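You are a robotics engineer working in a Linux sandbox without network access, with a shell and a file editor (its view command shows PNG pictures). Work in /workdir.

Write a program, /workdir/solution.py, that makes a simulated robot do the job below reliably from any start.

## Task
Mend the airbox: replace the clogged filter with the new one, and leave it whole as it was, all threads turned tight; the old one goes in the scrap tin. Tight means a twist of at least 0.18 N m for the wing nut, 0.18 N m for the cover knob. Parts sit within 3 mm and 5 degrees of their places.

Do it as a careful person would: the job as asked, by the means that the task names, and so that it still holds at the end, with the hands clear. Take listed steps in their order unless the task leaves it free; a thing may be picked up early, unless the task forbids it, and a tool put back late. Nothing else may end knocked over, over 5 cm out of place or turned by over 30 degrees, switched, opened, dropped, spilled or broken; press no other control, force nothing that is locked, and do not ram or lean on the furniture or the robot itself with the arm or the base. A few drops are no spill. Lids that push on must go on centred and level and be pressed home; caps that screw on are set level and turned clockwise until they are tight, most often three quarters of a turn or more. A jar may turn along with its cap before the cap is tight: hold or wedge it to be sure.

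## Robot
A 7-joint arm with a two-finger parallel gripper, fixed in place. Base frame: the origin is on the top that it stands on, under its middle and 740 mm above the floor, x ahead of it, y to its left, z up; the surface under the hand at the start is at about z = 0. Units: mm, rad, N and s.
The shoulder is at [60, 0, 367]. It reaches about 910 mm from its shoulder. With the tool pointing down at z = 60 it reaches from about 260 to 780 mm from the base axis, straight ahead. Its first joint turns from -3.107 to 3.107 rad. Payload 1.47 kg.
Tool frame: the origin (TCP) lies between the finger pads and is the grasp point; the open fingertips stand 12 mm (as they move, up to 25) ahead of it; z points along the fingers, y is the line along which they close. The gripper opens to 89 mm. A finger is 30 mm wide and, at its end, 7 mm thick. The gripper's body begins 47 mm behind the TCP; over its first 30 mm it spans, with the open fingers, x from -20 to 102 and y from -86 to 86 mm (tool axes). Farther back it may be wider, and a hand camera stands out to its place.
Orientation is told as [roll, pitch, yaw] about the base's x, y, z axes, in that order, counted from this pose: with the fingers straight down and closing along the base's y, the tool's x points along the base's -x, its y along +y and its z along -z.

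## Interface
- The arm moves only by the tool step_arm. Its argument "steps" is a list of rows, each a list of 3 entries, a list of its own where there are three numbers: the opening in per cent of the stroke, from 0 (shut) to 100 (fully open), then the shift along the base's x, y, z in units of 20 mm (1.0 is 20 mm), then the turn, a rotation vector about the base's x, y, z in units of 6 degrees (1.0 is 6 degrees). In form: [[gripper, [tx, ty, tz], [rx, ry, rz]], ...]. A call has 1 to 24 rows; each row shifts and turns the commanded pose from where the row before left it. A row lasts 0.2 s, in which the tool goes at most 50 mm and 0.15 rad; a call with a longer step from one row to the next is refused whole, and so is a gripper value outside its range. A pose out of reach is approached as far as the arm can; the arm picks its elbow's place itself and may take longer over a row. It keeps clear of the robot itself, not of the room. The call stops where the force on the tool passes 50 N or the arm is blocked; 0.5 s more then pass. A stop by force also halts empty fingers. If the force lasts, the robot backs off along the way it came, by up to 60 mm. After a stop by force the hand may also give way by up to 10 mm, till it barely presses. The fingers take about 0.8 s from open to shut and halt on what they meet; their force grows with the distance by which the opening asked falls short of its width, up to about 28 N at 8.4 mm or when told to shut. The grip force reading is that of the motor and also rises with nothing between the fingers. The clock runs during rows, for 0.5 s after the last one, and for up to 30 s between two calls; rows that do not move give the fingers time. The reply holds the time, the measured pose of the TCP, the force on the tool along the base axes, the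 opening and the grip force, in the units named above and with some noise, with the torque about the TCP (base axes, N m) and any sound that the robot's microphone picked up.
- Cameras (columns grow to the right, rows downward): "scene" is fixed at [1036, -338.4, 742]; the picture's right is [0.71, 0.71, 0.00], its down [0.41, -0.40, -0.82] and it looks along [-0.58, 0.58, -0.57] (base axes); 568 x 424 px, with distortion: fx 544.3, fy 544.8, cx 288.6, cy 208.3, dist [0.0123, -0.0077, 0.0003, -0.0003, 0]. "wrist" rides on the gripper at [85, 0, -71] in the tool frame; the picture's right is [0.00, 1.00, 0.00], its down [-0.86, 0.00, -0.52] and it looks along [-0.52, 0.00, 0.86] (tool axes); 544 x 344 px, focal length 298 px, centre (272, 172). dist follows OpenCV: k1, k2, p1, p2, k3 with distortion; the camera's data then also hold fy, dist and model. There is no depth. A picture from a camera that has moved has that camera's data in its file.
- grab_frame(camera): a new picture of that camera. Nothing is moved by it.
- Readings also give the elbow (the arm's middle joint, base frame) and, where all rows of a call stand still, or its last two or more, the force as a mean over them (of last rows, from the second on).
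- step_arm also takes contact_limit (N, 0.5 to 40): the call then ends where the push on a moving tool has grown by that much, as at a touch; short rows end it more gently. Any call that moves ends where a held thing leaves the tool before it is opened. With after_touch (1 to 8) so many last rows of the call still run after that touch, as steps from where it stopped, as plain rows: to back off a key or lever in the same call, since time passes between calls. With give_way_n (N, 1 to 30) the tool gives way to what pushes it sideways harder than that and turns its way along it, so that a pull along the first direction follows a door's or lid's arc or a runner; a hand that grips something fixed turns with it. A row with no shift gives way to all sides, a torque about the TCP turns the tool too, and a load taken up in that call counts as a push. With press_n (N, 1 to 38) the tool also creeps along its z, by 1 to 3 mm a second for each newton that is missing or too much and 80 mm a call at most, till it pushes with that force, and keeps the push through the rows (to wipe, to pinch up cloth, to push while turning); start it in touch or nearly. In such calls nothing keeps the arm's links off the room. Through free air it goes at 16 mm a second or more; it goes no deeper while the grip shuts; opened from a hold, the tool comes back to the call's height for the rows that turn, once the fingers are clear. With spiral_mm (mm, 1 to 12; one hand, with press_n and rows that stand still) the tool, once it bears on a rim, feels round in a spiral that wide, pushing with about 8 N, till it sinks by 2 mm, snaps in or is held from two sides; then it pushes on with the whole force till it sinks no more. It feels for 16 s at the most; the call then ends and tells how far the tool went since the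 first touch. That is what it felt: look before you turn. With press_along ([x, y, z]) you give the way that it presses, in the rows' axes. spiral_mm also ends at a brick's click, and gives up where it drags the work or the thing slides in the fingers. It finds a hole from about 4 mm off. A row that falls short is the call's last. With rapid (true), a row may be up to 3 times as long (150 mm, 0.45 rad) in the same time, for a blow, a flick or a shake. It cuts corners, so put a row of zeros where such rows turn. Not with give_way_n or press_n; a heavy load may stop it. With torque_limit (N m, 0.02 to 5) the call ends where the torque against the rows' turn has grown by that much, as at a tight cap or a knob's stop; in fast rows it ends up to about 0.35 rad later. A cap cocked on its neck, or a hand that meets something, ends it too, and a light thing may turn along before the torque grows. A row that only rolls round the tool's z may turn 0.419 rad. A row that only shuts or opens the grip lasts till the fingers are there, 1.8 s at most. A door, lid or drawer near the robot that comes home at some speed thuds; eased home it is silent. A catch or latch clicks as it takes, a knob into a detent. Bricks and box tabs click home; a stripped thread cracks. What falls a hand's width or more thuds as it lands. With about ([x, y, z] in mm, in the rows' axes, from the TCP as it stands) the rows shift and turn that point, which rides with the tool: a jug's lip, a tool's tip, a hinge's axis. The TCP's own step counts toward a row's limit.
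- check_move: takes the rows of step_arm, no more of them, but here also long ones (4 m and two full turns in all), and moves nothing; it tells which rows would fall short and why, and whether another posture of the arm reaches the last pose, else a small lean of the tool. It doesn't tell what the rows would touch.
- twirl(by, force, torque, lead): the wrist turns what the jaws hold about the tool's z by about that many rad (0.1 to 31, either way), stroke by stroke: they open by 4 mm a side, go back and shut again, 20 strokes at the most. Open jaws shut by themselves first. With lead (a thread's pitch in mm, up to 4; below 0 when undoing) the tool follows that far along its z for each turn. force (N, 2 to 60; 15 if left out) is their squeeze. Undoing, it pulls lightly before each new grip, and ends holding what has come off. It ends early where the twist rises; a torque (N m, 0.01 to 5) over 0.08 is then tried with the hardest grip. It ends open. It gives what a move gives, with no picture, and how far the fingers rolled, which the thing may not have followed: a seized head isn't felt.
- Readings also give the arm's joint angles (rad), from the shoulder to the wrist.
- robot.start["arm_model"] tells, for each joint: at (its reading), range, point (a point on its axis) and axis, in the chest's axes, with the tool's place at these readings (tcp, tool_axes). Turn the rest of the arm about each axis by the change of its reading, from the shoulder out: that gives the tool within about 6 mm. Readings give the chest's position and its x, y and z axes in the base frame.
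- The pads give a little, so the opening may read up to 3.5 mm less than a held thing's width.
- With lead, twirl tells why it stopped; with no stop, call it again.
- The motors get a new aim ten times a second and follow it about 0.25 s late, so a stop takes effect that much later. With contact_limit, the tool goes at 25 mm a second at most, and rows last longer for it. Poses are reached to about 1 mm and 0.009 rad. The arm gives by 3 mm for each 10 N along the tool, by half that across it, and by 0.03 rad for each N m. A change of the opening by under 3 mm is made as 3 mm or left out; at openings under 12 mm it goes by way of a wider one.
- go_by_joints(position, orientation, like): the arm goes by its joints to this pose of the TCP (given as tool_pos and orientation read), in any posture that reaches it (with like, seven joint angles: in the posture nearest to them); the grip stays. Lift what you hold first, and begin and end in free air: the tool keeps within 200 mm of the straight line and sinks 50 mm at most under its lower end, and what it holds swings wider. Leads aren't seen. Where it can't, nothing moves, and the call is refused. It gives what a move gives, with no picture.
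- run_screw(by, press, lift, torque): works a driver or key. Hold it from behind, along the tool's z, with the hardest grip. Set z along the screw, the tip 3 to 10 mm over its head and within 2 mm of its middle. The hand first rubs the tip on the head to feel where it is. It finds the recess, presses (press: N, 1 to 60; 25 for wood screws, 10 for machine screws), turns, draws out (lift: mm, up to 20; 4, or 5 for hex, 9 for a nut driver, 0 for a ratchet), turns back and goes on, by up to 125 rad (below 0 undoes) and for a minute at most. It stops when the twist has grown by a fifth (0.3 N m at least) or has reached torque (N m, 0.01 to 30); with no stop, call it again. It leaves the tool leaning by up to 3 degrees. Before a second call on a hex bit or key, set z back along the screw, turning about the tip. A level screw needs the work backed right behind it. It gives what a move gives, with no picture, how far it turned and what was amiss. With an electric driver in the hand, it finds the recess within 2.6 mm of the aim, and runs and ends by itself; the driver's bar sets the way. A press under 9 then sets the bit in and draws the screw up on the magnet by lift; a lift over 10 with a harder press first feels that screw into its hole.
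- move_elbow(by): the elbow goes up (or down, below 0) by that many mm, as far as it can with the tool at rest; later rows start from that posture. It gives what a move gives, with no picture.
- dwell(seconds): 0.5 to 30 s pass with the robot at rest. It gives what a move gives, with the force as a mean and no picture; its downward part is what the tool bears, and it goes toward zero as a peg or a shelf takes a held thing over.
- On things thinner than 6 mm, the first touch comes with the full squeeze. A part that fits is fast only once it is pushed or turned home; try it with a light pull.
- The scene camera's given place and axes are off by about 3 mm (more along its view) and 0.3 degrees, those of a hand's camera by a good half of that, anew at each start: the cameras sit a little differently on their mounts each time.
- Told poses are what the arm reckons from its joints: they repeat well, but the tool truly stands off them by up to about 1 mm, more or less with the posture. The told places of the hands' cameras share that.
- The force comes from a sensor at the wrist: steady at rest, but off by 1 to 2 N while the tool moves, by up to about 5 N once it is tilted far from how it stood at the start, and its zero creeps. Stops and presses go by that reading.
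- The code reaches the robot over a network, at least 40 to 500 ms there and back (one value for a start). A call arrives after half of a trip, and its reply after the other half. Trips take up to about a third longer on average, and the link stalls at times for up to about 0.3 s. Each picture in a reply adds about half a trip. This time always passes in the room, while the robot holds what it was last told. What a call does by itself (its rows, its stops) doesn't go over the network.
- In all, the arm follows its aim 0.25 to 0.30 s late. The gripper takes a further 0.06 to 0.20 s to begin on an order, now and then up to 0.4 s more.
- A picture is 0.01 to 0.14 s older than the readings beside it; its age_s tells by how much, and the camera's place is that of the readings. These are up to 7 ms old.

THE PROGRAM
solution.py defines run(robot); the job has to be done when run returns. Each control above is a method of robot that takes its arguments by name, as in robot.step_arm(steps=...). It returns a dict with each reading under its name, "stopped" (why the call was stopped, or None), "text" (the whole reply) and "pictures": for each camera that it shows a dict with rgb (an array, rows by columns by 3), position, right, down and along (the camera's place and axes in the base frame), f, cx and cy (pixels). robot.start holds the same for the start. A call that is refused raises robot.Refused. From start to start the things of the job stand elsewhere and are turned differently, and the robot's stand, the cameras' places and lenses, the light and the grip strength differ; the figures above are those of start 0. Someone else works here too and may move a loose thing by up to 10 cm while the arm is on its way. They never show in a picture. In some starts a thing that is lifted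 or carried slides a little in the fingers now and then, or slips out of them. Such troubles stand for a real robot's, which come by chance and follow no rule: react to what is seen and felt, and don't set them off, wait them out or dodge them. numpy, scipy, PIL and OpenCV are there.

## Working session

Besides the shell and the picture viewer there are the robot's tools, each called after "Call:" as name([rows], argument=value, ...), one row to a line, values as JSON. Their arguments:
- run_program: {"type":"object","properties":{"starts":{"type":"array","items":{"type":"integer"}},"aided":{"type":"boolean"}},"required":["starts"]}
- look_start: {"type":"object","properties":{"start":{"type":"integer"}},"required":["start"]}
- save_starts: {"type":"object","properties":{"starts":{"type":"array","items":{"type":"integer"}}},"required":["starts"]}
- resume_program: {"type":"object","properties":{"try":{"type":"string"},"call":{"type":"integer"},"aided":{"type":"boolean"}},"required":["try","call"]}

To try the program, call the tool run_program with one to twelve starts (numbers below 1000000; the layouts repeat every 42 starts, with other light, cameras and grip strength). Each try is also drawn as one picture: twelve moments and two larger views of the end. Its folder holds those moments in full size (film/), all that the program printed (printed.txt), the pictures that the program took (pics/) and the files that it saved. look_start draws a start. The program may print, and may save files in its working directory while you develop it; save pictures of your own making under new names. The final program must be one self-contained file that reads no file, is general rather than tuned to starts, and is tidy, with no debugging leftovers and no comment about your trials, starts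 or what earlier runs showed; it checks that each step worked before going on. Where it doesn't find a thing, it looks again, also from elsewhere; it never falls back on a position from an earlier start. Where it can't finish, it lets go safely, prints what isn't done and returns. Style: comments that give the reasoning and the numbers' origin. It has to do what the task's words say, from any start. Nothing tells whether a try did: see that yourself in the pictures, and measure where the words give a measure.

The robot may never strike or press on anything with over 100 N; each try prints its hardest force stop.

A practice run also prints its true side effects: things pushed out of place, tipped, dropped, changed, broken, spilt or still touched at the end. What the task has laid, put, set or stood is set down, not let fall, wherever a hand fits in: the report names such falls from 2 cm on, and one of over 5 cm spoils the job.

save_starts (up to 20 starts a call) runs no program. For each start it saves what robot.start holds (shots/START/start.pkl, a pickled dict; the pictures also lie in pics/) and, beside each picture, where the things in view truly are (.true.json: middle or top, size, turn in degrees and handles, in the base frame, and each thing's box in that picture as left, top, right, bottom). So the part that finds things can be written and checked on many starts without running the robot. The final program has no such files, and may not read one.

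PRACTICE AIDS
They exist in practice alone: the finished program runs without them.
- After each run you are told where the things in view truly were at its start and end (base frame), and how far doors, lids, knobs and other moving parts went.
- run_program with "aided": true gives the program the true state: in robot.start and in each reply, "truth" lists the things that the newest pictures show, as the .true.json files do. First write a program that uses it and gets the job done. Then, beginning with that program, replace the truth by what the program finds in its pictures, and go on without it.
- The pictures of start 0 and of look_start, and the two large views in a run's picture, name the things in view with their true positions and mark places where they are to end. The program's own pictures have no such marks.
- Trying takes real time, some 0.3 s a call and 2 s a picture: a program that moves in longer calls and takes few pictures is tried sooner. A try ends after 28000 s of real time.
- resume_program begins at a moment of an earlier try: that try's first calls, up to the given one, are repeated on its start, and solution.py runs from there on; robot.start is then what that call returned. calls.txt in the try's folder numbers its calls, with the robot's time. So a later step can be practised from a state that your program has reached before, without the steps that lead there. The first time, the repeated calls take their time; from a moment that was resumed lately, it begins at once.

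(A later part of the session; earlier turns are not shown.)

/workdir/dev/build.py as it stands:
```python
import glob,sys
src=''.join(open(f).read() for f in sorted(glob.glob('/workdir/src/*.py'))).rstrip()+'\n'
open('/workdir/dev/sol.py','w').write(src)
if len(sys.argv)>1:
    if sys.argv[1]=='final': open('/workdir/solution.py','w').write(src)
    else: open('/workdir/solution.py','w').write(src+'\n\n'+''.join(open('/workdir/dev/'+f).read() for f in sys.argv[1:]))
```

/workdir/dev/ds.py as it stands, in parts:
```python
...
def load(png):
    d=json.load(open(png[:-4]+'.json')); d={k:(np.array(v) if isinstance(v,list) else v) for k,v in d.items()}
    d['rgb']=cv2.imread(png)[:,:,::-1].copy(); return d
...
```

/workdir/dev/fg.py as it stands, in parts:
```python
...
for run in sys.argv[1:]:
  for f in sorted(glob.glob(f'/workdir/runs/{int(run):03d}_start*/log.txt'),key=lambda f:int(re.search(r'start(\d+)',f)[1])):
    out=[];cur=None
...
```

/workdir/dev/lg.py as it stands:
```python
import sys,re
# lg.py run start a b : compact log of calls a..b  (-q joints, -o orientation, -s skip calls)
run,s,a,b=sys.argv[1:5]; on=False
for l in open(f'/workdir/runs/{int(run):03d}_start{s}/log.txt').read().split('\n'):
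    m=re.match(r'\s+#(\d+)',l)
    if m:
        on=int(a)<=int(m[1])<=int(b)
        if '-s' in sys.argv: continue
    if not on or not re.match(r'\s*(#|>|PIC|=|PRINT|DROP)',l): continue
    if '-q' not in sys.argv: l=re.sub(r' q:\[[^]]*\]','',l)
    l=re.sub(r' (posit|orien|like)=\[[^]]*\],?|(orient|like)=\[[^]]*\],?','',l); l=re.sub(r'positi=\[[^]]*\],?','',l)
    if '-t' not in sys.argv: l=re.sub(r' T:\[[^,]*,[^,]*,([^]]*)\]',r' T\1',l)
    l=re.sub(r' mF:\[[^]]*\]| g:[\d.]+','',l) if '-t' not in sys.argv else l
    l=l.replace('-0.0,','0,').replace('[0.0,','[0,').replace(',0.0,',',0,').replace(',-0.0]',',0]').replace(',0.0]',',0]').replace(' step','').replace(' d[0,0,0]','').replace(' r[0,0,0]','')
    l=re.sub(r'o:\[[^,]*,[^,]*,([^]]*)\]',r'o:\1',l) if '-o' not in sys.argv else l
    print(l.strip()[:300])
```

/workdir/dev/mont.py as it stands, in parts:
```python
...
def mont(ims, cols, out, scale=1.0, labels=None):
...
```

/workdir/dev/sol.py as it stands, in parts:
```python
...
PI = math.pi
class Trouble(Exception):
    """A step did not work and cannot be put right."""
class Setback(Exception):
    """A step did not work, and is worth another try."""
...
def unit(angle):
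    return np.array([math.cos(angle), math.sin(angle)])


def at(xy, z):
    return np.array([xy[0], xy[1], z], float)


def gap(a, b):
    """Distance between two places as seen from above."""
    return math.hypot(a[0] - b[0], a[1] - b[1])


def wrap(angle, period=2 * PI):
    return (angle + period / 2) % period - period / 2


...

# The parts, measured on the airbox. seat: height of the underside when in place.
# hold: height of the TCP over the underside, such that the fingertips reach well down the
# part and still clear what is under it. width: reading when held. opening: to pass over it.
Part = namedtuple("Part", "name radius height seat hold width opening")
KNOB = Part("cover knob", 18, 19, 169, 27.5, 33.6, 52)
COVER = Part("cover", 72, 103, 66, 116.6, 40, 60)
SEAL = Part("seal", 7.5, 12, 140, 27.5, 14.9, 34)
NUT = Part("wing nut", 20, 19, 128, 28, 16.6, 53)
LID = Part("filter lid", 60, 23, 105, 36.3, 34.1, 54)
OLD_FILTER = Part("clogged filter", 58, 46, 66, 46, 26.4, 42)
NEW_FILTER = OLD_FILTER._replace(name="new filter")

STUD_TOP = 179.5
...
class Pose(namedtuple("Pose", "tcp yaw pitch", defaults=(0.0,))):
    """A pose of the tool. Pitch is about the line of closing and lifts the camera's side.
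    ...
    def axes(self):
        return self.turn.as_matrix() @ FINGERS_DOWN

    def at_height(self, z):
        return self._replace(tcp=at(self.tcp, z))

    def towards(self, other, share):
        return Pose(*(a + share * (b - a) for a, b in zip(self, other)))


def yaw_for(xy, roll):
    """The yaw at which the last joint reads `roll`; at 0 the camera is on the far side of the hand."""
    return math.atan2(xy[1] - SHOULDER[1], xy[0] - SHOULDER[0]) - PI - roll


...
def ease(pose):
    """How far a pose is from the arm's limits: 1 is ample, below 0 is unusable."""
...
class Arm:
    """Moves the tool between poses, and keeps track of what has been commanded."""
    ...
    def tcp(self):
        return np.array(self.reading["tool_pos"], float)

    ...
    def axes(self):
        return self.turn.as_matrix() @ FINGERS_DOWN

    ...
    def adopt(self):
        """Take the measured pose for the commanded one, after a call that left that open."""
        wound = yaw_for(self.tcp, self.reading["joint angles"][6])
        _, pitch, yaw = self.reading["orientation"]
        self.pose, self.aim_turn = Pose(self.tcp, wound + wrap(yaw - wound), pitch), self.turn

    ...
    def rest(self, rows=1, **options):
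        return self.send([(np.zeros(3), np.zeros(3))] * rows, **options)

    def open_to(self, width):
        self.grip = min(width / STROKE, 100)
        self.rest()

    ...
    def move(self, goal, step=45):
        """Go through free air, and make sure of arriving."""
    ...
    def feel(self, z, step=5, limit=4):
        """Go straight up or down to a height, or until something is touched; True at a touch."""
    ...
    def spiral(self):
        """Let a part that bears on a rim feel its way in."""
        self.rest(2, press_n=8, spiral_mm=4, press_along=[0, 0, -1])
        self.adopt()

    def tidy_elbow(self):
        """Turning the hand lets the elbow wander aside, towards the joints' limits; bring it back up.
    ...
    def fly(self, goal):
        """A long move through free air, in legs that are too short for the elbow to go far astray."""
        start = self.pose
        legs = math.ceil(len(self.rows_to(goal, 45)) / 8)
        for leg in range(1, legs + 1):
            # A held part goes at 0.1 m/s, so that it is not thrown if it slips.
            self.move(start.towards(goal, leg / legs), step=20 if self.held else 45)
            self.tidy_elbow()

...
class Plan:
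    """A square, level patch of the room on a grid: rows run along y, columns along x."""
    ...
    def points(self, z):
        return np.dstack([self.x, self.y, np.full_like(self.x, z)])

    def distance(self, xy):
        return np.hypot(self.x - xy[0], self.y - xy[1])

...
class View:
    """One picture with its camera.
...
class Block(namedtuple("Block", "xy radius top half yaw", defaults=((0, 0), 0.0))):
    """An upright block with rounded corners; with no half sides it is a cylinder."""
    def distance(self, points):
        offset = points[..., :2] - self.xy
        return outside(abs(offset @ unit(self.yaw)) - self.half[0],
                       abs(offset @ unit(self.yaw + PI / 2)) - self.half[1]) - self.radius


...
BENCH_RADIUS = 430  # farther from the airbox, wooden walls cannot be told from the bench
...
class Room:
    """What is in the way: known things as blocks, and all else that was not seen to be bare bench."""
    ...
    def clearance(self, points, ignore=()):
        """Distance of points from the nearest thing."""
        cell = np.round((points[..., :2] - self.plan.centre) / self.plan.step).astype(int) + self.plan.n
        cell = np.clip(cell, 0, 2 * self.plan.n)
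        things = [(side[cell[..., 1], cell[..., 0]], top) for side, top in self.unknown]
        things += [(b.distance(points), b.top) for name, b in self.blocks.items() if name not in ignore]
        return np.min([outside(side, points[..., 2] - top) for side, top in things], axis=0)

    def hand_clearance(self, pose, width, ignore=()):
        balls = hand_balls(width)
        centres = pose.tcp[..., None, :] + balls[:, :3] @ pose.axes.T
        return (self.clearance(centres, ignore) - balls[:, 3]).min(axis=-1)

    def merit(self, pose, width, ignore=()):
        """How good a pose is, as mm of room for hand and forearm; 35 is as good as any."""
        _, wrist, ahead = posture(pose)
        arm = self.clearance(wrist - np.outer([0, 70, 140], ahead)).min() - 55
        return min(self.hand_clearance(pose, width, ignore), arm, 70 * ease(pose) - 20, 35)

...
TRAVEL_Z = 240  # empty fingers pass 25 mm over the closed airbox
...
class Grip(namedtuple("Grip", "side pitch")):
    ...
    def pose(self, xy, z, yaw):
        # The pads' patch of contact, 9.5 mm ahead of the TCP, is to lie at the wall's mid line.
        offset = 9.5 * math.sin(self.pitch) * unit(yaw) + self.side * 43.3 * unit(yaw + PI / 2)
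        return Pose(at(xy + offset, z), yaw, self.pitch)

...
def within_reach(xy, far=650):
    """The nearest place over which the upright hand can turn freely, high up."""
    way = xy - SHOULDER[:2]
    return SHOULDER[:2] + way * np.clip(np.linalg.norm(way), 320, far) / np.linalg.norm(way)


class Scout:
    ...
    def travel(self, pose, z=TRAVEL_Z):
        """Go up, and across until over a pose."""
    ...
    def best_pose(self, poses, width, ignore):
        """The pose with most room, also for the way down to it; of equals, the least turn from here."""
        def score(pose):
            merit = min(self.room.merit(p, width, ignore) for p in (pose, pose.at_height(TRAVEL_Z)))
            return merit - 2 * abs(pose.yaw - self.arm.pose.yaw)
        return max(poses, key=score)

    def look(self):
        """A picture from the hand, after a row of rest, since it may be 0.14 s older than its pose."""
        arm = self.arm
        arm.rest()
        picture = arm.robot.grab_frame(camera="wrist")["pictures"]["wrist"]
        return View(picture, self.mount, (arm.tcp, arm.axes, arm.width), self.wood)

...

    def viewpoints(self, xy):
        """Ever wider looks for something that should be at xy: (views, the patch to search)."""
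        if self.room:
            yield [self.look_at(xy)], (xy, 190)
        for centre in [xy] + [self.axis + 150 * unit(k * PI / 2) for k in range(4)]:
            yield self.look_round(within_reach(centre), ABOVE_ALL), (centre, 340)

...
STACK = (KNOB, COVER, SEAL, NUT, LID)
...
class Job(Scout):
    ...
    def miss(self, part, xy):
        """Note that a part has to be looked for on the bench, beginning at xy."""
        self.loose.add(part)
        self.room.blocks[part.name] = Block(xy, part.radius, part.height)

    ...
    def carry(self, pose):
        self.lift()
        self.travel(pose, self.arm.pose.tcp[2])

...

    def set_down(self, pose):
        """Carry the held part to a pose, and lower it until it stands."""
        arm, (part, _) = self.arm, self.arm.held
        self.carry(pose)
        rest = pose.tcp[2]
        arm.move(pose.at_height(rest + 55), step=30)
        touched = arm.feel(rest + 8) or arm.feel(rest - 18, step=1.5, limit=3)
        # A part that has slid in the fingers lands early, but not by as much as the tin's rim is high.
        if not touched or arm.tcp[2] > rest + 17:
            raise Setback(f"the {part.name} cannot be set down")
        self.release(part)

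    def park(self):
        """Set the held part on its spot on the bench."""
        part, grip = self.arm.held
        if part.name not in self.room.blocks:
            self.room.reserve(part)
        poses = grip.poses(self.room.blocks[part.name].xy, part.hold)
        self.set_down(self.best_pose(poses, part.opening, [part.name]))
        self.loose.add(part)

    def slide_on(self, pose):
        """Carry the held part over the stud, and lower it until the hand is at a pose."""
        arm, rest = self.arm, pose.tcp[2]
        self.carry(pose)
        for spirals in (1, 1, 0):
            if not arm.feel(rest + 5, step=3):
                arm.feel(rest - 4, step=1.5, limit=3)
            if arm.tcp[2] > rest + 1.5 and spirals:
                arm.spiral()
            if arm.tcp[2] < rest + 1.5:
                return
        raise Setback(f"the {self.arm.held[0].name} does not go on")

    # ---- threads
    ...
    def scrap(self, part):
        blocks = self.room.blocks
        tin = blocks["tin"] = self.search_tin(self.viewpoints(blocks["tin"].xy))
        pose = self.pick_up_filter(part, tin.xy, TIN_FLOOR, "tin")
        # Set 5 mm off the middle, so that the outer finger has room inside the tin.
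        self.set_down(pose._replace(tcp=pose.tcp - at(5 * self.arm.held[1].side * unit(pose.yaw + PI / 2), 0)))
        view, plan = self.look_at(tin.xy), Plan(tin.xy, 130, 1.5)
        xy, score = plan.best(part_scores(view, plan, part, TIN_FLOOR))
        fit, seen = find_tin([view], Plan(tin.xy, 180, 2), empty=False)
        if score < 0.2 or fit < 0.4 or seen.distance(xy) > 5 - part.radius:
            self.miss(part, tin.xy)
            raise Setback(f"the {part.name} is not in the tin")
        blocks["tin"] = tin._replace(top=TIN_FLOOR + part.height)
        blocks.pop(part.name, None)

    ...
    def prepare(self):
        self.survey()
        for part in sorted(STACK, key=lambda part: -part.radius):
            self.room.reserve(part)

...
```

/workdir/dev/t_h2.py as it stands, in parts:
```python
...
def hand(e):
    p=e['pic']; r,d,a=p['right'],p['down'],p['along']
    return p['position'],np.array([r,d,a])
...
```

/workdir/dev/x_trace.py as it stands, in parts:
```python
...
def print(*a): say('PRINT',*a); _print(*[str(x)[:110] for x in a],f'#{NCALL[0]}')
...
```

View /tmp/a.png

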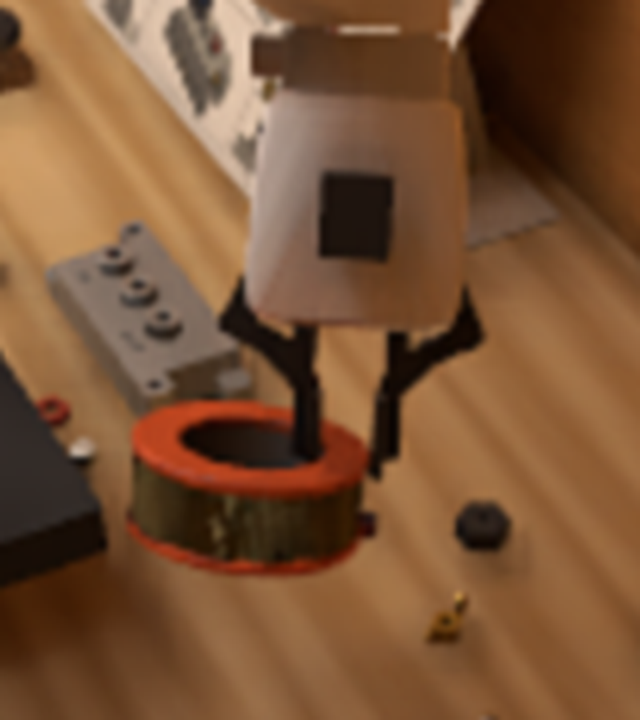

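```bash
cd /workdir
grep "^> " runs/028_start45/log.txt | head -9; grep -m1 "= calibrate" runs/028_start45/log.txt; python3 - <<'E'
import pickle
L=pickle.load(open('/workdir/runs/028_start45/log.pkl','rb'))
for e in L:
    if 'scrap' in e['tag']: print(e['call'],[(x['name'],x['centre']) for x in e['truth']]); break
print(L[-1]['truth'][0])
E
cat > dev/x_drop.py <<'E'
def run(robot):
    arm=Arm.__new__(Arm); arm.robot,arm.reading,arm.held=robot,robot.start,None; arm.grip=100; arm.adopt()
    def truth(name):
        for cam in ('scene','wrist'):
            for x in robot.grab_frame(camera=cam)['truth']:
                if x['name']==name: return x
    arm.move(arm.pose.at_height(260))
    SPOT=np.array(DROP_SPOT,float)
    for part,name in ((KNOB,'cover knob'),(NUT,'wing nut'),(SEAL,'stud seal')):
        out=[]; t=truth(name)
        if not t:
            arm.fly(Pose(at(KNOWN[name],260),yaw_for(KNOWN[name],0))); t=truth(name)
        for h in (30,60,60,100,100,100,140,140,197,197,197,197):
            xy=np.array(t['centre'][:2]); y0=yaw_for(xy,0); yaw=y0+wrap(math.radians(t['yaw'])-y0,PI) if part is NUT else y0
            arm.open_to(part.opening); arm.fly(Pose(at(xy,260),yaw)); arm.tidy_elbow(); arm.move(Pose(at(xy,60),yaw))
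            if arm.feel(part.hold): out.append('blocked'); break
            arm.open_to(0); arm.move(arm.pose.at_height(260)); arm.fly(Pose(at(SPOT,260),yaw_for(SPOT,0))); arm.move(arm.pose.at_height(h+part.hold))
            arm.open_to(part.opening); robot.dwell(seconds=2); arm.move(arm.pose.at_height(260)); t=truth(name)
            if not t: out.append((h,'unseen')); break
            out.append((h,round(gap(t['centre'],SPOT)),t['tilt']))
            if t['tilt']>10 or t['centre'][2]<0: break
        print(name,out)
        if t and gap(t['centre'],SPOT)<50:
            xy=np.array(t['centre'][:2]); y0=yaw_for(xy,0); arm.open_to(60); arm.fly(Pose(at(xy,260),y0)); arm.move(Pose(at(xy,60),y0)); arm.feel(26); arm.open_to(0)
            arm.move(arm.pose.at_height(260)); k=KNOWN[name]; arm.fly(Pose(at(k,260),yaw_for(k,0))); arm.move(arm.pose.at_height(32)); arm.open_to(60); arm.move(arm.pose.at_height(260))
E
```

```text
> survey #1
> take_off cover knob #32
> take_off cover #90
> take_off seal #104
> take_off wing nut #128
> take_off filter lid #226
> scrap clogged filter #239
> fit new filter #267
> put_on filter lid #286
   = calibrate ([479.9, 289.4], [-0.725, -2.708, -1.33, -0.002, 0.002, 0.001])Traceback (most recent call last):
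  File "<stdin>", line 4, in <module>
KeyError: 'centre'
```

```bash
cd /workdir && python3 - <<'E'
import pickle
L=pickle.load(open('/workdir/runs/028_start45/log.pkl','rb'))
D={}
for e in L:
    if 230<e['call']<400:
        for x in e['truth']: D.setdefault(x['name'],x.get('centre') or x)
for k,v in D.items(): print(k,v)
E
```

```text
new filter [325.0, 261.0, 23.0]
filter lid [299.0, 419.0, 12.0]
airbox cover [429.0, 99.0, 51.0]
wing nut [610.0, 149.0, 10.0]
cover knob [700.0, 138.0, 10.0]
clogged filter [480.0, 290.0, 89.0]
air scrap {'name': 'air scrap', 'top': [715.0, 303.0, 4.0], 'size': [144.0, 144.0], 'yaw': -8.0}
scrap tin [715.0, 303.0, 14.0]
leaflet [649.0, 538.0, 133.0]
stud seal [619.0, 69.0, 6.0]
rocker arm [780.0, 98.0, 7.0]
gear cover [-50.0, 345.0, 23.0]
```

```bash
cd /workdir && sed -i '1i DROP_SPOT=(560,0); KNOWN={"cover knob":(700,138),"wing nut":(610,149),"stud seal":(619,69)}' dev/x_drop.py && python3 dev/build.py x_drop.py
```

```text
(no output)
```

Call:
resume_program(try="028_start45", call=242, aided=true)

```text
start 45: the program crashed; ended at 519 s after 96 calls; force stops 0; side effects: none; picture: runs/029_start45/film.png
truly, at the start (base frame, mm): new filter middle [325.0, 261.0, 23.0], turned -137.0 degrees; airbox cover middle [480.0, 290.0, 117.0], turned 0.0 degrees; cover knob middle [480.0, 290.0, 178.0], turned 0.0 degrees; air scrap top [715.0, 303.0, 4.0], turned -8.0 degrees
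truly, at the end (base frame, mm): new filter middle [325.0, 261.0, 23.0], turned -137.0 degrees; filter lid middle [299.0, 419.0, 12.0], turned 0.0 degrees; stud seal middle [619.0, 69.0, 6.0], turned -88.0 degrees; airbox cover middle [429.0, 99.0, 51.0], turned 0.0 degrees; wing nut middle [576.0, 28.0, 8.0], turned -87.0 degrees; cover knob middle [573.0, 65.0, 10.0], turned 156.0 degrees; clogged filter middle [480.0, 290.0, 89.0], turned 0.0 degrees; air scrap top [715.0, 303.0, 4.0], turned -8.0 degrees; scrap tin middle [715.0, 303.0, 14.0], turned -8.0 degrees
cover knob [(30, 1, 0), (60, 74, 0), (60, 4, 0), (100, 69, 180)]
wing nut [(30, 0, 0), (60, 0, 0), (60, 31, 90)]
Traceback (most recent call last):
  File "solution.py", line 1182, in run
    arm.move(arm.pose.at_height(260)); k=KNOWN[name]; arm.fly(Pose(at(k,260),yaw_for(k,0))); arm.move(arm.pose.at_height(32)); arm.open_to(60); arm.move(arm.pose.at_height(260))
    ~~~~~~~~^^^^^^^^^^^^^^^^^^^^^^^^^
  File "solution.py", line 212, in move
    stopped = self.send(self.rows_to(goal, step))
  File "solution.py", line 186, in send
    stopped = self.call("step_arm", steps=rows[i:i + 24], **options)
  File "solution.py", line 158, in call
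    raise Slipped("it slipped out of the fingers")
<run_path>.Slipped: it slipped out of the fingers
```

```bash
cd /workdir && tail -3 runs/029_start45/calls.txt; cat dev/mont.py; cat > dev/x_pics.py <<'E'
import pickle
def run(robot):
    arm=Arm.__new__(Arm); arm.robot,arm.reading,arm.held=robot,robot.start,None; arm.grip=100; arm.adopt(); arm.rest(4)
    arm.move(arm.pose.at_height(240)); L=[]
    for xy in POINTS:
        xy=np.array(xy,float)
        for roll in (0,1.5):
            y=yaw_for(xy,roll); p=Pose(at(xy-15*unit(y)*0,240),y); arm.fly(p); arm.move(p.at_height(50)); arm.rest(); r=robot.grab_frame(camera='wrist'); arm.move(p)
            L.append(dict(pic=r['pictures']['wrist'],tcp=arm.tcp,truth=r['truth']))
            print([(x['name'],x['centre'],x['yaw'],x['tilt']) for x in r['truth'] if x['name'] in('cover knob','wing nut')])
    pickle.dump(L,open('log.pkl','wb'))
POINTS=[(573,65),(576,28)]
E
python3 dev/build.py x_pics.py
```

```text
336 516.4 s step_arm
337 518.0 s step_arm
338 518.9 s step_arm
import cv2, sys, numpy as np
def mont(ims, cols, out, scale=1.0, labels=None):
    h=max(i.shape[0] for i in ims); w=max(i.shape[1] for i in ims)
    rows=(len(ims)+cols-1)//cols
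    M=np.zeros((rows*h,cols*w,3),np.uint8)
    for k,i in enumerate(ims):
        r,c=divmod(k,cols)
        i=i.copy()
        if i.ndim==2: i=cv2.cvtColor(i,cv2.COLOR_GRAY2BGR)
        if labels: cv2.putText(i,str(labels[k]),(4,18),0,0.6,(0,255,0),2)
        M[r*h:r*h+i.shape[0],c*w:c*w+i.shape[1]]=i
    if scale!=1: M=cv2.resize(M,None,fx=scale,fy=scale,interpolation=cv2.INTER_AREA if scale<1 else cv2.INTER_CUBIC)
    cv2.imwrite(out,M)
if __name__=='__main__':
    out=sys.argv[1]; cols=int(sys.argv[2]); sc=float(sys.argv[3])
    fs=sys.argv[4:]
    mont([cv2.imread(f) for f in fs],cols,out,sc,[f.split('/')[-1][:-4] for f in fs])
```

Call:
resume_program(try="029_start45", call=338, aided=true)

```text
start 45: the program ran to its end; ended at 551 s after 25 calls; force stops 0; side effects: none; picture: runs/030_start45/film.png
truly, at the start (base frame, mm): new filter middle [325.0, 261.0, 23.0], turned -137.0 degrees; airbox cover middle [480.0, 290.0, 117.0], turned 0.0 degrees; cover knob middle [480.0, 290.0, 178.0], turned 0.0 degrees; air scrap top [715.0, 303.0, 4.0], turned -8.0 degrees
truly, at the end (base frame, mm): new filter middle [325.0, 261.0, 23.0], turned -137.0 degrees; filter lid middle [299.0, 419.0, 12.0], turned 0.0 degrees; stud seal middle [619.0, 69.0, 6.0], turned -88.0 degrees; airbox cover middle [429.0, 99.0, 51.0], turned 0.0 degrees; wing nut middle [576.0, 28.0, 8.0], turned -87.0 degrees; cover knob middle [573.0, 65.0, 10.0], turned 156.0 degrees; clogged filter middle [480.0, 290.0, 89.0], turned 0.0 degrees; air scrap top [715.0, 303.0, 4.0], turned -8.0 degrees; rocker arm middle [780.0, 98.0, 7.0], turned -12.0 degrees; scrap tin middle [715.0, 303.0, 14.0], turned -8.0 degrees
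[('wing nut', [576.0, 28.0, 8.0], -87.0, 90), ('cover knob', [573.0, 65.0, 10.0], 156.0, 180)]
[('wing nut', [576.0, 28.0, 8.0], -87.0, 90), ('cover knob', [573.0, 65.0, 10.0], 156.0, 180)]
[('wing nut', [576.0, 28.0, 8.0], -87.0, 90), ('cover knob', [573.0, 65.0, 10.0], 156.0, 180)]
[('wing nut', [576.0, 28.0, 8.0], -87.0, 90), ('cover knob', [573.0, 65.0, 10.0], 156.0, 180)]
```

```bash
cd /workdir && python3 - <<'E'
import pickle,sys,cv2,numpy as np
sys.path.insert(0,'dev'); from mont import mont
L=pickle.load(open('runs/030_start45/log.pkl','rb'))
ims=[np.asarray(e['pic']['rgb'])[40:300,130:414,::-1].astype(np.uint8) for e in L]
U=[e for e in pickle.load(open('runs/028_start45/log.pkl','rb')) if e['tag'].endswith('pick_up/grasp')]
ims+=[np.asarray(e['pic']['rgb'])[40:300,130:414,::-1].astype(np.uint8) for e in (U[-1],U[-4])]
mont(ims,3,'/tmp/a.png',1.6)
E
```

```text
(no output)
```

View /tmp/a.png

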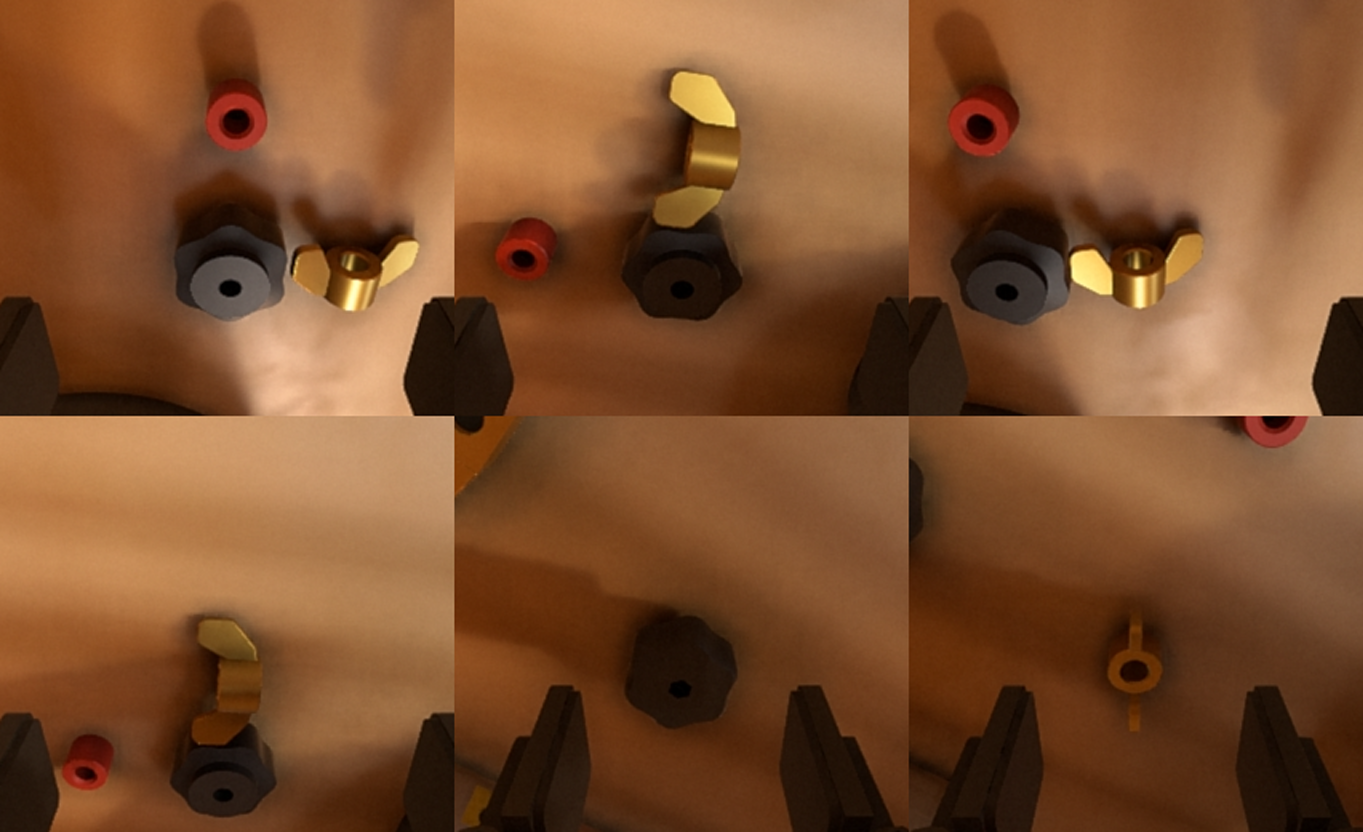

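```bash
cd /workdir
python3 dev/lg.py 28 42 440 449 | cut -c1-220; cd dev; python3 - <<'E'
import sol,numpy as np
from sol import *
for pitch in (1.1,1.2):
  print('pitch',pitch,'rows r, cols roll -2.8..2.8')
  for r in range(250,701,50):
    xy=np.array([60.+r,0]); print(r,' '.join('%4.1f'%max(-9,min(ease(Pose(at(xy,z),yaw_for(xy,k),p)) for z,p in((24,pitch),(90,pitch),(90,pitch/2),(90,0)))) for k in np.arange(0.8,2.9,0.2)))
E
```

```text
#440 862 n1 g67  p:[428.8,49.9,240.4] o:1.573 T0.01 w:60.0
#441 864 n4 g67 d[0.1,0,-91.5]  p:[428.5,50.3,148.3] o:1.571 F:[-0.2,-0.1,0.1] T0.01 w:60.0
#442 865 n1 g67  p:[428.8,50.3,148.8] o:1.571 T0.0 w:60.0
PIC 27 put_on/pick_up/grasp new filter:[480, 239, 89]y94t0 airbox cover:[430, 51, 51]y-1t0 cover knob:[600, -32, 10]y166t0 clogged filter:[681, 210, 27]y-2t0
= part_scores ('cover', 0.99, [430.0, 49.0])
#444 867 n1 g67 d[1.5,-0.4,0.1]  p:[430.3,50.3,148.8] o:1.571 F:[0,-0.3,0.3] T0.0 w:60.0
#445 869 n7 g67 d[0,0,-32.1] contac=4 p:[430.3,49.9,115.8] o:1.571 F:[0,-0.1,0.2] T0.01 w:60.0
#446 871 n1 g0  p:[430.3,50.0,116.0] o:1.571 T0.01 w:0.0
#447 873 n1 g67  p:[430.4,49.8,116.6] o:1.571 T0.0 w:60.5
#448 874 n2 g67 d[0,0,35.0]  p:[429.9,49.6,151.2] o:1.571 F:[-0.3,-0.2,0.3] T0.0 w:60.5
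PRINT Trying again with the cover: the cover was missed.
> put_on cover #448
>> pick_up cover #448
>>> sight cover #448
#449 876 n2 g67 d[0,0,88.5]  p:[430.1,49.5,240.4] o:1.573 F:[0,-0.1,0.3] T0.01 w:60.5
pitch 1.1 rows r, cols roll -2.8..2.8
250 -2.6 -1.6 -1.3 -1.0 -0.8 -0.6 -0.5 -0.5 -0.5 -0.6 -0.6
300 -3.0 -1.3 -1.0 -0.7 -0.5 -0.4 -0.3 -0.3 -0.3 -0.4 -0.5
350 -2.5 -1.5 -0.7 -0.4 -0.2 -0.1 -0.1 -0.1 -0.1 -0.3 -0.4
400 -1.9 -1.1 -0.3 -0.1  0.1  0.2  0.2  0.2  0.1 -0.1 -0.3
450 -1.4 -0.6 -0.0  0.2  0.4  0.5  0.5  0.4  0.3  0.1 -0.2
500 -1.4 -0.0  0.3  0.6  0.7  0.8  0.8  0.6 -0.5 -1.3 -1.9
550 -1.2  0.2  0.6  0.9  1.0  1.0  0.1 -1.2 -2.3 -3.2 -3.9
600 -0.9  0.5  0.7  1.0  1.0 -0.2 -1.7 -3.1 -4.2 -5.1 -5.8
650 -0.4 -0.6  0.8  1.0 -0.4 -2.0 -3.5 -4.9 -6.1 -7.1 -7.8
700 -0.5  0.0  0.8 -0.6 -2.2 -3.8 -5.4 -6.8 -8.0 -9.0 -9.0
pitch 1.2 rows r, cols roll -2.8..2.8
250 -2.7 -1.7 -1.3 -1.0 -0.8 -0.7 -0.5 -0.5 -0.5 -0.6 -0.6
300 -2.9 -1.4 -1.0 -0.8 -0.6 -0.4 -0.3 -0.3 -0.3 -0.4 -0.5
350 -2.4 -1.1 -0.7 -0.5 -0.3 -0.1 -0.1 -0.1 -0.1 -0.3 -0.4
400 -1.9 -1.1 -0.4 -0.2  0.0  0.1  0.2  0.2  0.1 -0.1 -0.3
450 -1.4 -0.6 -0.1  0.1  0.3  0.5  0.5  0.5  0.4 -0.2 -0.9
500 -1.4 -0.1  0.2  0.5  0.7  0.8  0.9 -0.1 -1.2 -2.1 -2.8
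550 -1.3  0.0  0.5  0.8  1.0  0.8 -0.5 -1.9 -3.1 -4.0 -4.7
600 -1.1  0.2  0.5  1.0  0.7 -0.8 -2.3 -3.7 -4.9 -5.9 -6.6
650 -0.7 -0.9  0.6  0.7 -0.9 -2.5 -4.1 -5.6 -6.8 -7.8 -8.6
700 -1.5 -2.9  0.6 -0.9 -2.6 -4.4 -6.0 -7.4 -8.7 -9.0 -9.0
```

```bash
cd /workdir && python3 - <<'E'
def sub(f,a,b,n=1):
    t=open(f).read(); assert t.count(a)>=1,(f,a); open(f,'w').write(t.replace(a,b) if n==0 else t.replace(a,b,n))
f='src/12_parts.py'
t=open(f).read()
a=t.index('# The parts, measured'); b=t.index('NEW_FILTER =')
t=t[:a]+'''# The parts, measured on the airbox. seat: height of the underside when in place.
# hold: height of the TCP over the underside, such that the fingertips reach well down the
# part and still clear what is under it. width: reading when held. opening: to pass over it.
# snag: the least height over its seat or thread at which it can lodge, on a rim, a spigot or the stud's end.
Part = namedtuple("Part", "name radius height seat hold width opening snag")
KNOB = Part("cover knob", 18, 19, 169, 27.5, 33.6, 52, 4.5)
COVER = Part("cover", 72, 103, 66, 116.6, 40, 60, 3)
SEAL = Part("seal", 7.5, 12, 140, 27.5, 14.9, 34, 37)
NUT = Part("wing nut", 20, 19, 128, 28, 16.6, 53, 42)
LID = Part("filter lid", 60, 23, 105, 36.3, 34.1, 54, 7)
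OLD_FILTER = Part("clogged filter", 58, 46, 66, 46, 26.4, 42, 15)
'''+t[b:]
open(f,'w').write(t)
f='src/15_arm.py'
sub(f,'''            # A held part goes at 0.1 m/s, so that it is not thrown if it slips.
            self.move(start.towards(goal, leg / legs), step=20 if self.held else 45)
''','''            # A held part goes at 0.15 m/s, so that it is not thrown far if it slips.
            self.move(start.towards(goal, leg / legs), step=30 if self.held else 45)
''')
f='src/60_job.py'
sub(f,'''    def set_down(self, pose):
        """Carry the held part to a pose, and lower it until it stands."""
        arm, (part, _) = self.arm, self.arm.held
        self.carry(pose)
        rest = pose.tcp[2]
        arm.move(pose.at_height(rest + 55), step=30)
        touched = arm.feel(rest + 8) or arm.feel(rest - 18, step=1.5, limit=3)
        # A part that has slid in the fingers lands early, but not by as much as the tin's rim is high.
        if not touched or arm.tcp[2] > rest + 17:
''','''    def set_down(self, pose, early=30):
        """Lower the held part from over a pose until it stands; early, if it has slid down the fingers."""
        arm, (part, _) = self.arm, self.arm.held
        rest = pose.tcp[2]
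        arm.fly(pose.at_height(rest + 55))
        touched = arm.feel(rest + 8) or arm.feel(rest - 18, step=1.5, limit=3)
        if not touched or arm.tcp[2] > rest + early:
''')
sub(f,'''        self.set_down(self.best_pose(poses, part.opening, [part.name]))
        self.loose.add(part)
''','''        pose = self.best_pose(poses, part.opening, [part.name])
        self.carry(pose)
        self.set_down(pose)
        self.loose.add(part)

    def tip(self):
        """Set the held part down with the hand leaning, so that its side away from the camera goes under."""
        arm, (part, _) = self.arm, self.arm.held
        pose = self.room.room_to_tip(part)
        self.carry(pose._replace(pitch=0))
        self.set_down(pose)
        self.miss(part, pose.tcp[:2])
        arm.fly(pose._replace(pitch=0).at_height(TRAVEL_Z))
''')
sub(f,'''        arm, rest = self.arm, pose.tcp[2]
        self.carry(pose)
        for spirals in (1, 1, 0):
            if not arm.feel(rest + 5, step=3):
                arm.feel(rest - 4, step=1.5, limit=3)
            if arm.tcp[2] > rest + 1.5 and spirals:
                arm.spiral()
            if arm.tcp[2] < rest + 1.5:
                return
        raise Setback(f"the {self.arm.held[0].name} does not go on")
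''','''        arm, (part, _), rest = self.arm, self.arm.held, pose.tcp[2]
        # A hand that stops lower than this has the part past all snags, though it may have slid in the fingers.
        home = rest + min(part.snag - 1.5, 12)
        self.carry(pose)
        for spirals in (1, 1, 0):
            if not arm.feel(rest + 5, step=3):
                arm.feel(rest - 4, step=1.5, limit=3)
            if arm.tcp[2] > home and spirals:
                arm.spiral()
            if arm.tcp[2] < home:
                return
        raise Setback(f"the {part.name} does not go on")
''')
sub(f,'''        self.set_down(pose._replace(tcp=pose.tcp - at(5 * self.arm.held[1].side * unit(pose.yaw + PI / 2), 0)))
''','''        pose = pose._replace(tcp=pose.tcp - at(5 * self.arm.held[1].side * unit(pose.yaw + PI / 2), 0))
        self.carry(pose)
        # On the tin's rim it would land 24 mm early.
        self.set_down(pose, early=17)
''')
f='src/40_room.py'
t=open(f).read().rstrip('\n')+'''

    def room_to_tip(self, part):
        """A pose with the fingertips on the bench and the hand leaning by 1.2 rad, which leaves its wrist 15 mm of air."""
        spots = Plan(self.axis, BENCH_RADIUS, 20).points(24).reshape(-1, 3)
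        floor = self.clearance(spots * [1, 1, 0], [part.name])
        spots, floor = spots[floor > 30], floor[floor > 30]
        # The arm leans the hand so far only sideways, with the last joint 1.2 to 2.2 rad from its middle.
        options = []
        for yaw in np.arange(24) * PI / 12:
            rooms = np.minimum(self.hand_clearance(Pose(spots, yaw, 1.2), part.opening, [part.name]), floor / 2)
            for spot, room in zip(spots, rooms):
                roll = wrap(yaw_for(spot, yaw))
                if room > 5 and 1.2 < abs(roll) < 2.2:
                    options.append((room, Pose(spot, yaw_for(spot, roll), 1.2)))
        for _, pose in sorted(options, key=lambda option: -option[0]):
            upright = pose._replace(pitch=0).at_height(STUD_TOP + 45)
            if all(self.merit(pose.towards(upright, t), part.opening, [part.name]) > 10 for t in (0, 0.25, 0.5, 1)):
                return pose
        raise Trouble(f"there is no room to stand the {part.name} up")


'''
open(f,'w').write(t)
f='src/50_scout.py'
sub(f,'''    def viewpoints(self, xy):
''','''    def look_closely(self, xy, floor):
        """Pictures of a place from three sides, each from as low as there is room for the hand."""
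        centre, views = within_reach(xy, 700), []
        for roll in sorted((-2, 0, 2), reverse=self.arm.reading["joint angles"][6] > 0):
            high = Pose(at(centre, max(TRAVEL_Z, floor + 80)), yaw_for(centre, roll))
            self.travel(high, high.tcp[2])
            self.arm.open_to(89)
            # The camera's axis meets the tool's 69 mm ahead of the TCP.
            lower = map(high.at_height, np.arange(floor + 80, high.tcp[2], 40))
            self.arm.move(next((pose for pose in lower if self.room.merit(pose, 89) > 10), high))
            views.append(self.look())
        return views

    def viewpoints(self, xy):
''')
E
python3 dev/build.py; cat > dev/t_room.py <<'E'
import pickle,sys,glob,re,time,cv2,numpy as np
import sol; from sol import *
import os
def rooms():
    if os.path.exists('/tmp/rooms.pkl'): D=pickle.load(open('/tmp/rooms.pkl','rb'))
    else:
        D={}
        for f in sorted(glob.glob('/workdir/runs/02[78]_start*/log.pkl')):
            L=pickle.load(open(f,'rb')); T=open(f.replace('.pkl','.txt')).read(); s=int(re.search(r'start(\d+)',f)[1])
            hi=[e for e in L if 'survey/look_round' in e['tag'] and e['tcp'][2]>350][-4:]; e=L[-1]
            nf=eval(re.findall(r"= part_scores \('new filter', [\d.]+, (\[.*?\])",T[:T.find('> take_off')])[0]) 
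            tr={x['name']:x for k in L[:12] for x in k['truth']}
            D[s]=(hi,e['mount'],e['wood'],e['axis'],tr)
        pickle.dump(D,open('/tmp/rooms.pkl','wb'))
    for s,(hi,mount,wood,axis,tr) in sorted(D.items()):
        views=[View(e['pic'],mount,(e['tcp'],e['axes'],e['width']),wood) for e in hi]; t=tr['air scrap']
        yield s,Room(axis,views,{'airbox':Block(axis,78,188),'tin':Block(np.array(t['top'][:2]),0,28,(75,75),np.radians(t['yaw'])),'new filter':Block(np.array(tr['new filter']['centre'][:2]),58,46)})
def draw(room,extra=()):
    P=room.plan.points(0); im=np.full(P.shape[:2]+(3,),200,np.uint8)
    im[room.unknown[0][0]<0]=130; im[room.unknown[1][0]<0]=70
    for n,b in room.blocks.items(): im[b.distance(P)<2]={'cover knob':(0,0,0),'seal':(0,0,255),'wing nut':(0,200,255),'airbox':(255,0,0)}.get(n,(60,120,60))
    px=lambda p:tuple(np.round((p[:2]-room.plan.centre)/4+room.plan.n).astype(int).tolist())
    for a,b in extra: cv2.line(im,px(a),px(b),(255,0,255),2)
    return im[::-1].copy()
if __name__=='__main__':
    from mont import mont
    ims=[];lab=[]
    for s,room in rooms():
        j=Job.__new__(Job); j.room=room; j.survey=lambda:None
        try: j.prepare()
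        except Trouble as e: print(s,e); continue
        t=time.time()
        try: p=room.room_to_tip(KNOB); ex=[(p.tcp,p.tcp-247*p.axes[:,2])]
        except Trouble as e: ex=[]; print(s,e)
        print(s,[round(gap(room.blocks[q.name].xy,room.axis)) for q in STACK],'%.1fs'%(time.time()-t),end=' | ')
        ims.append(draw(room,ex)); lab.append(s)
    mont(ims,7,'/tmp/a.png',0.8,lab)
E
cd dev && python3 t_room.py
```

```text
1 there is no room to stand the cover knob up
1 [324, 230, 324, 304, 210] 0.1s | 2 there is no room to stand the cover knob up
2 [300, 214, 323, 177, 236] 0.1s | 6 there is no room to stand the cover knob up
6 [259, 196, 266, 198, 189] 0.2s | 10 there is no room to stand the cover knob up
10 [326, 200, 294, 161, 265] 0.1s | 11 [313, 204, 305, 242, 227] 0.1s | 12 there is no room to stand the cover knob up
12 [149, 247, 179, 310, 318] 0.1s | 15 there is no room to stand the cover knob up
15 [163, 197, 326, 318, 277] 0.1s | 20 there is no room to stand the cover knob up
20 [162, 202, 310, 320, 307] 0.1s | 21 there is no room to stand the cover knob up
21 [180, 196, 296, 309, 288] 0.1s | 25 there is no room to stand the cover knob up
25 [309, 197, 175, 233, 233] 0.1s | Traceback (most recent call last):
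  File "/workdir/dev/t_room.py", line 28, in <module>
    for s,room in rooms():
                  ~~~~~^^
  File "/workdir/dev/t_room.py", line 17, in rooms
    yield s,Room(axis,views,{'airbox':Block(axis,78,188),'tin':Block(np.array(t['top'][:2]),0,28,(75,75),np.radians(t['yaw'])),'new filter':Block(np.array(tr['new filter']['centre'][:2]),58,46)})
            ~~~~^^^^^^^^^^^^^^^^^^^^^^^^^^^^^^^^^^^^^^^^^^^^^^^^^^^^^^^^^^^^^^^^^^^^^^^^^^^^^^^^^^^^^^^^^^^^^^^^^^^^^^^^^^^^^^^^^^^^^^^^^^^^^^^^^^^^^^^^^^^^^^^^^^^^^^^^^^^^^^^^^^^^^^^^^^^^^^^^^^^
  File "/workdir/dev/sol.py", line 618, in __init__
    self.axis, self.plan = axis, Plan(axis, BENCH_RADIUS + 120, 4)
                                 ~~~~^^^^^^^^^^^^^^^^^^^^^^^^^^^^^
  File "/workdir/dev/sol.py", line 305, in __init__
    self.centre, self.step = np.array(centre[:2], float), step
                                      ~~~~~~^^^^
TypeError: 'NoneType' object is not subscriptable
```

View /tmp/a.png

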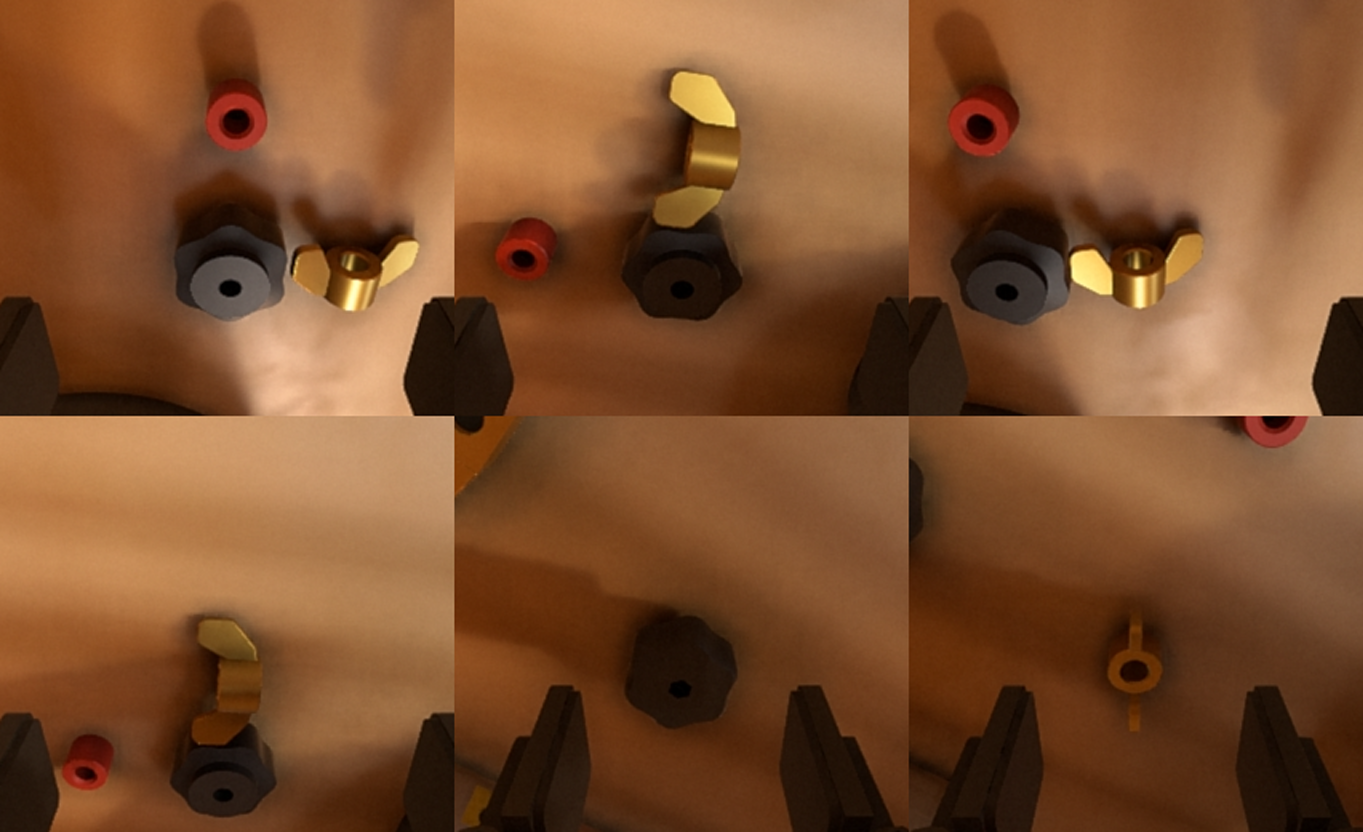

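```bash
cd /workdir/dev && rm /tmp/rooms.pkl && sed -i "s/; e=L\[-1\]/; e=[e for e in L if e.get('axis') is not None][-1]/; s/except Trouble as e: ex=\[\]; print(s,e)/except Trouble as e: ex=[]; print('NOTIP',end=' ')/" t_room.py && python3 t_room.py
```

```text
Traceback (most recent call last):
  File "/workdir/dev/t_room.py", line 28, in <module>
    for s,room in rooms():
                  ~~~~~^^
  File "/workdir/dev/t_room.py", line 10, in rooms
    hi=[e for e in L if 'survey/look_round' in e['tag'] and e['tcp'][2]>350][-4:]; e=[e for e in L if e.get('axis') is not None][-1]
                                                                                     ~~~~~~~~~~~~~~~~~~~~~~~~~~~~~~~~~~~~~~~~~~~^^^^
IndexError: list index out of range
```

```bash
cd /workdir/dev && python3 - <<'E'
t=open('t_room.py').read()
t=t.replace("e=[e for e in L if e.get('axis') is not None][-1]","c=eval(re.findall(r'= calibrate (\\(.*\\))',T)[-1]); e=dict(axis=np.array(c[0]),mount=np.array(c[1]),wood=[e for e in L if e.get('wood') is not None][-1]['wood'])")
open('t_room.py','w').write(t)
E
python3 t_room.py
```

```text
NOTIP 1 [324, 230, 324, 304, 210] 0.1s | NOTIP 2 [300, 214, 323, 177, 236] 0.1s | NOTIP 6 [259, 196, 266, 198, 189] 0.2s | NOTIP 10 [326, 200, 294, 161, 265] 0.1s | 11 [313, 204, 305, 242, 227] 0.1s | NOTIP 12 [149, 247, 179, 310, 318] 0.1s | NOTIP 15 [163, 197, 326, 318, 277] 0.1s | NOTIP 20 [162, 202, 310, 320, 307] 0.1s | NOTIP 21 [318, 197, 309, 240, 206] 0.1s | NOTIP 25 [309, 197, 175, 233, 233] 0.1s | 27 [314, 226, 296, 250, 260] 0.1s | NOTIP 29 [311, 200, 326, 313, 234] 0.1s | 42 [295, 196, 304, 228, 206] 0.1s | NOTIP 45 [260, 196, 283, 198, 219] 0.1s | NOTIP 46 [309, 199, 306, 316, 228] 0.0s | NOTIP 47 [310, 215, 320, 262, 209] 0.1s | NOTIP 50 [316, 209, 292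, 292, 225] 0.0s | NOTIP 51 [310, 202, 319, 233, 242] 0.1s | 55 [308, 200, 323, 248, 199] 0.1s | 
```

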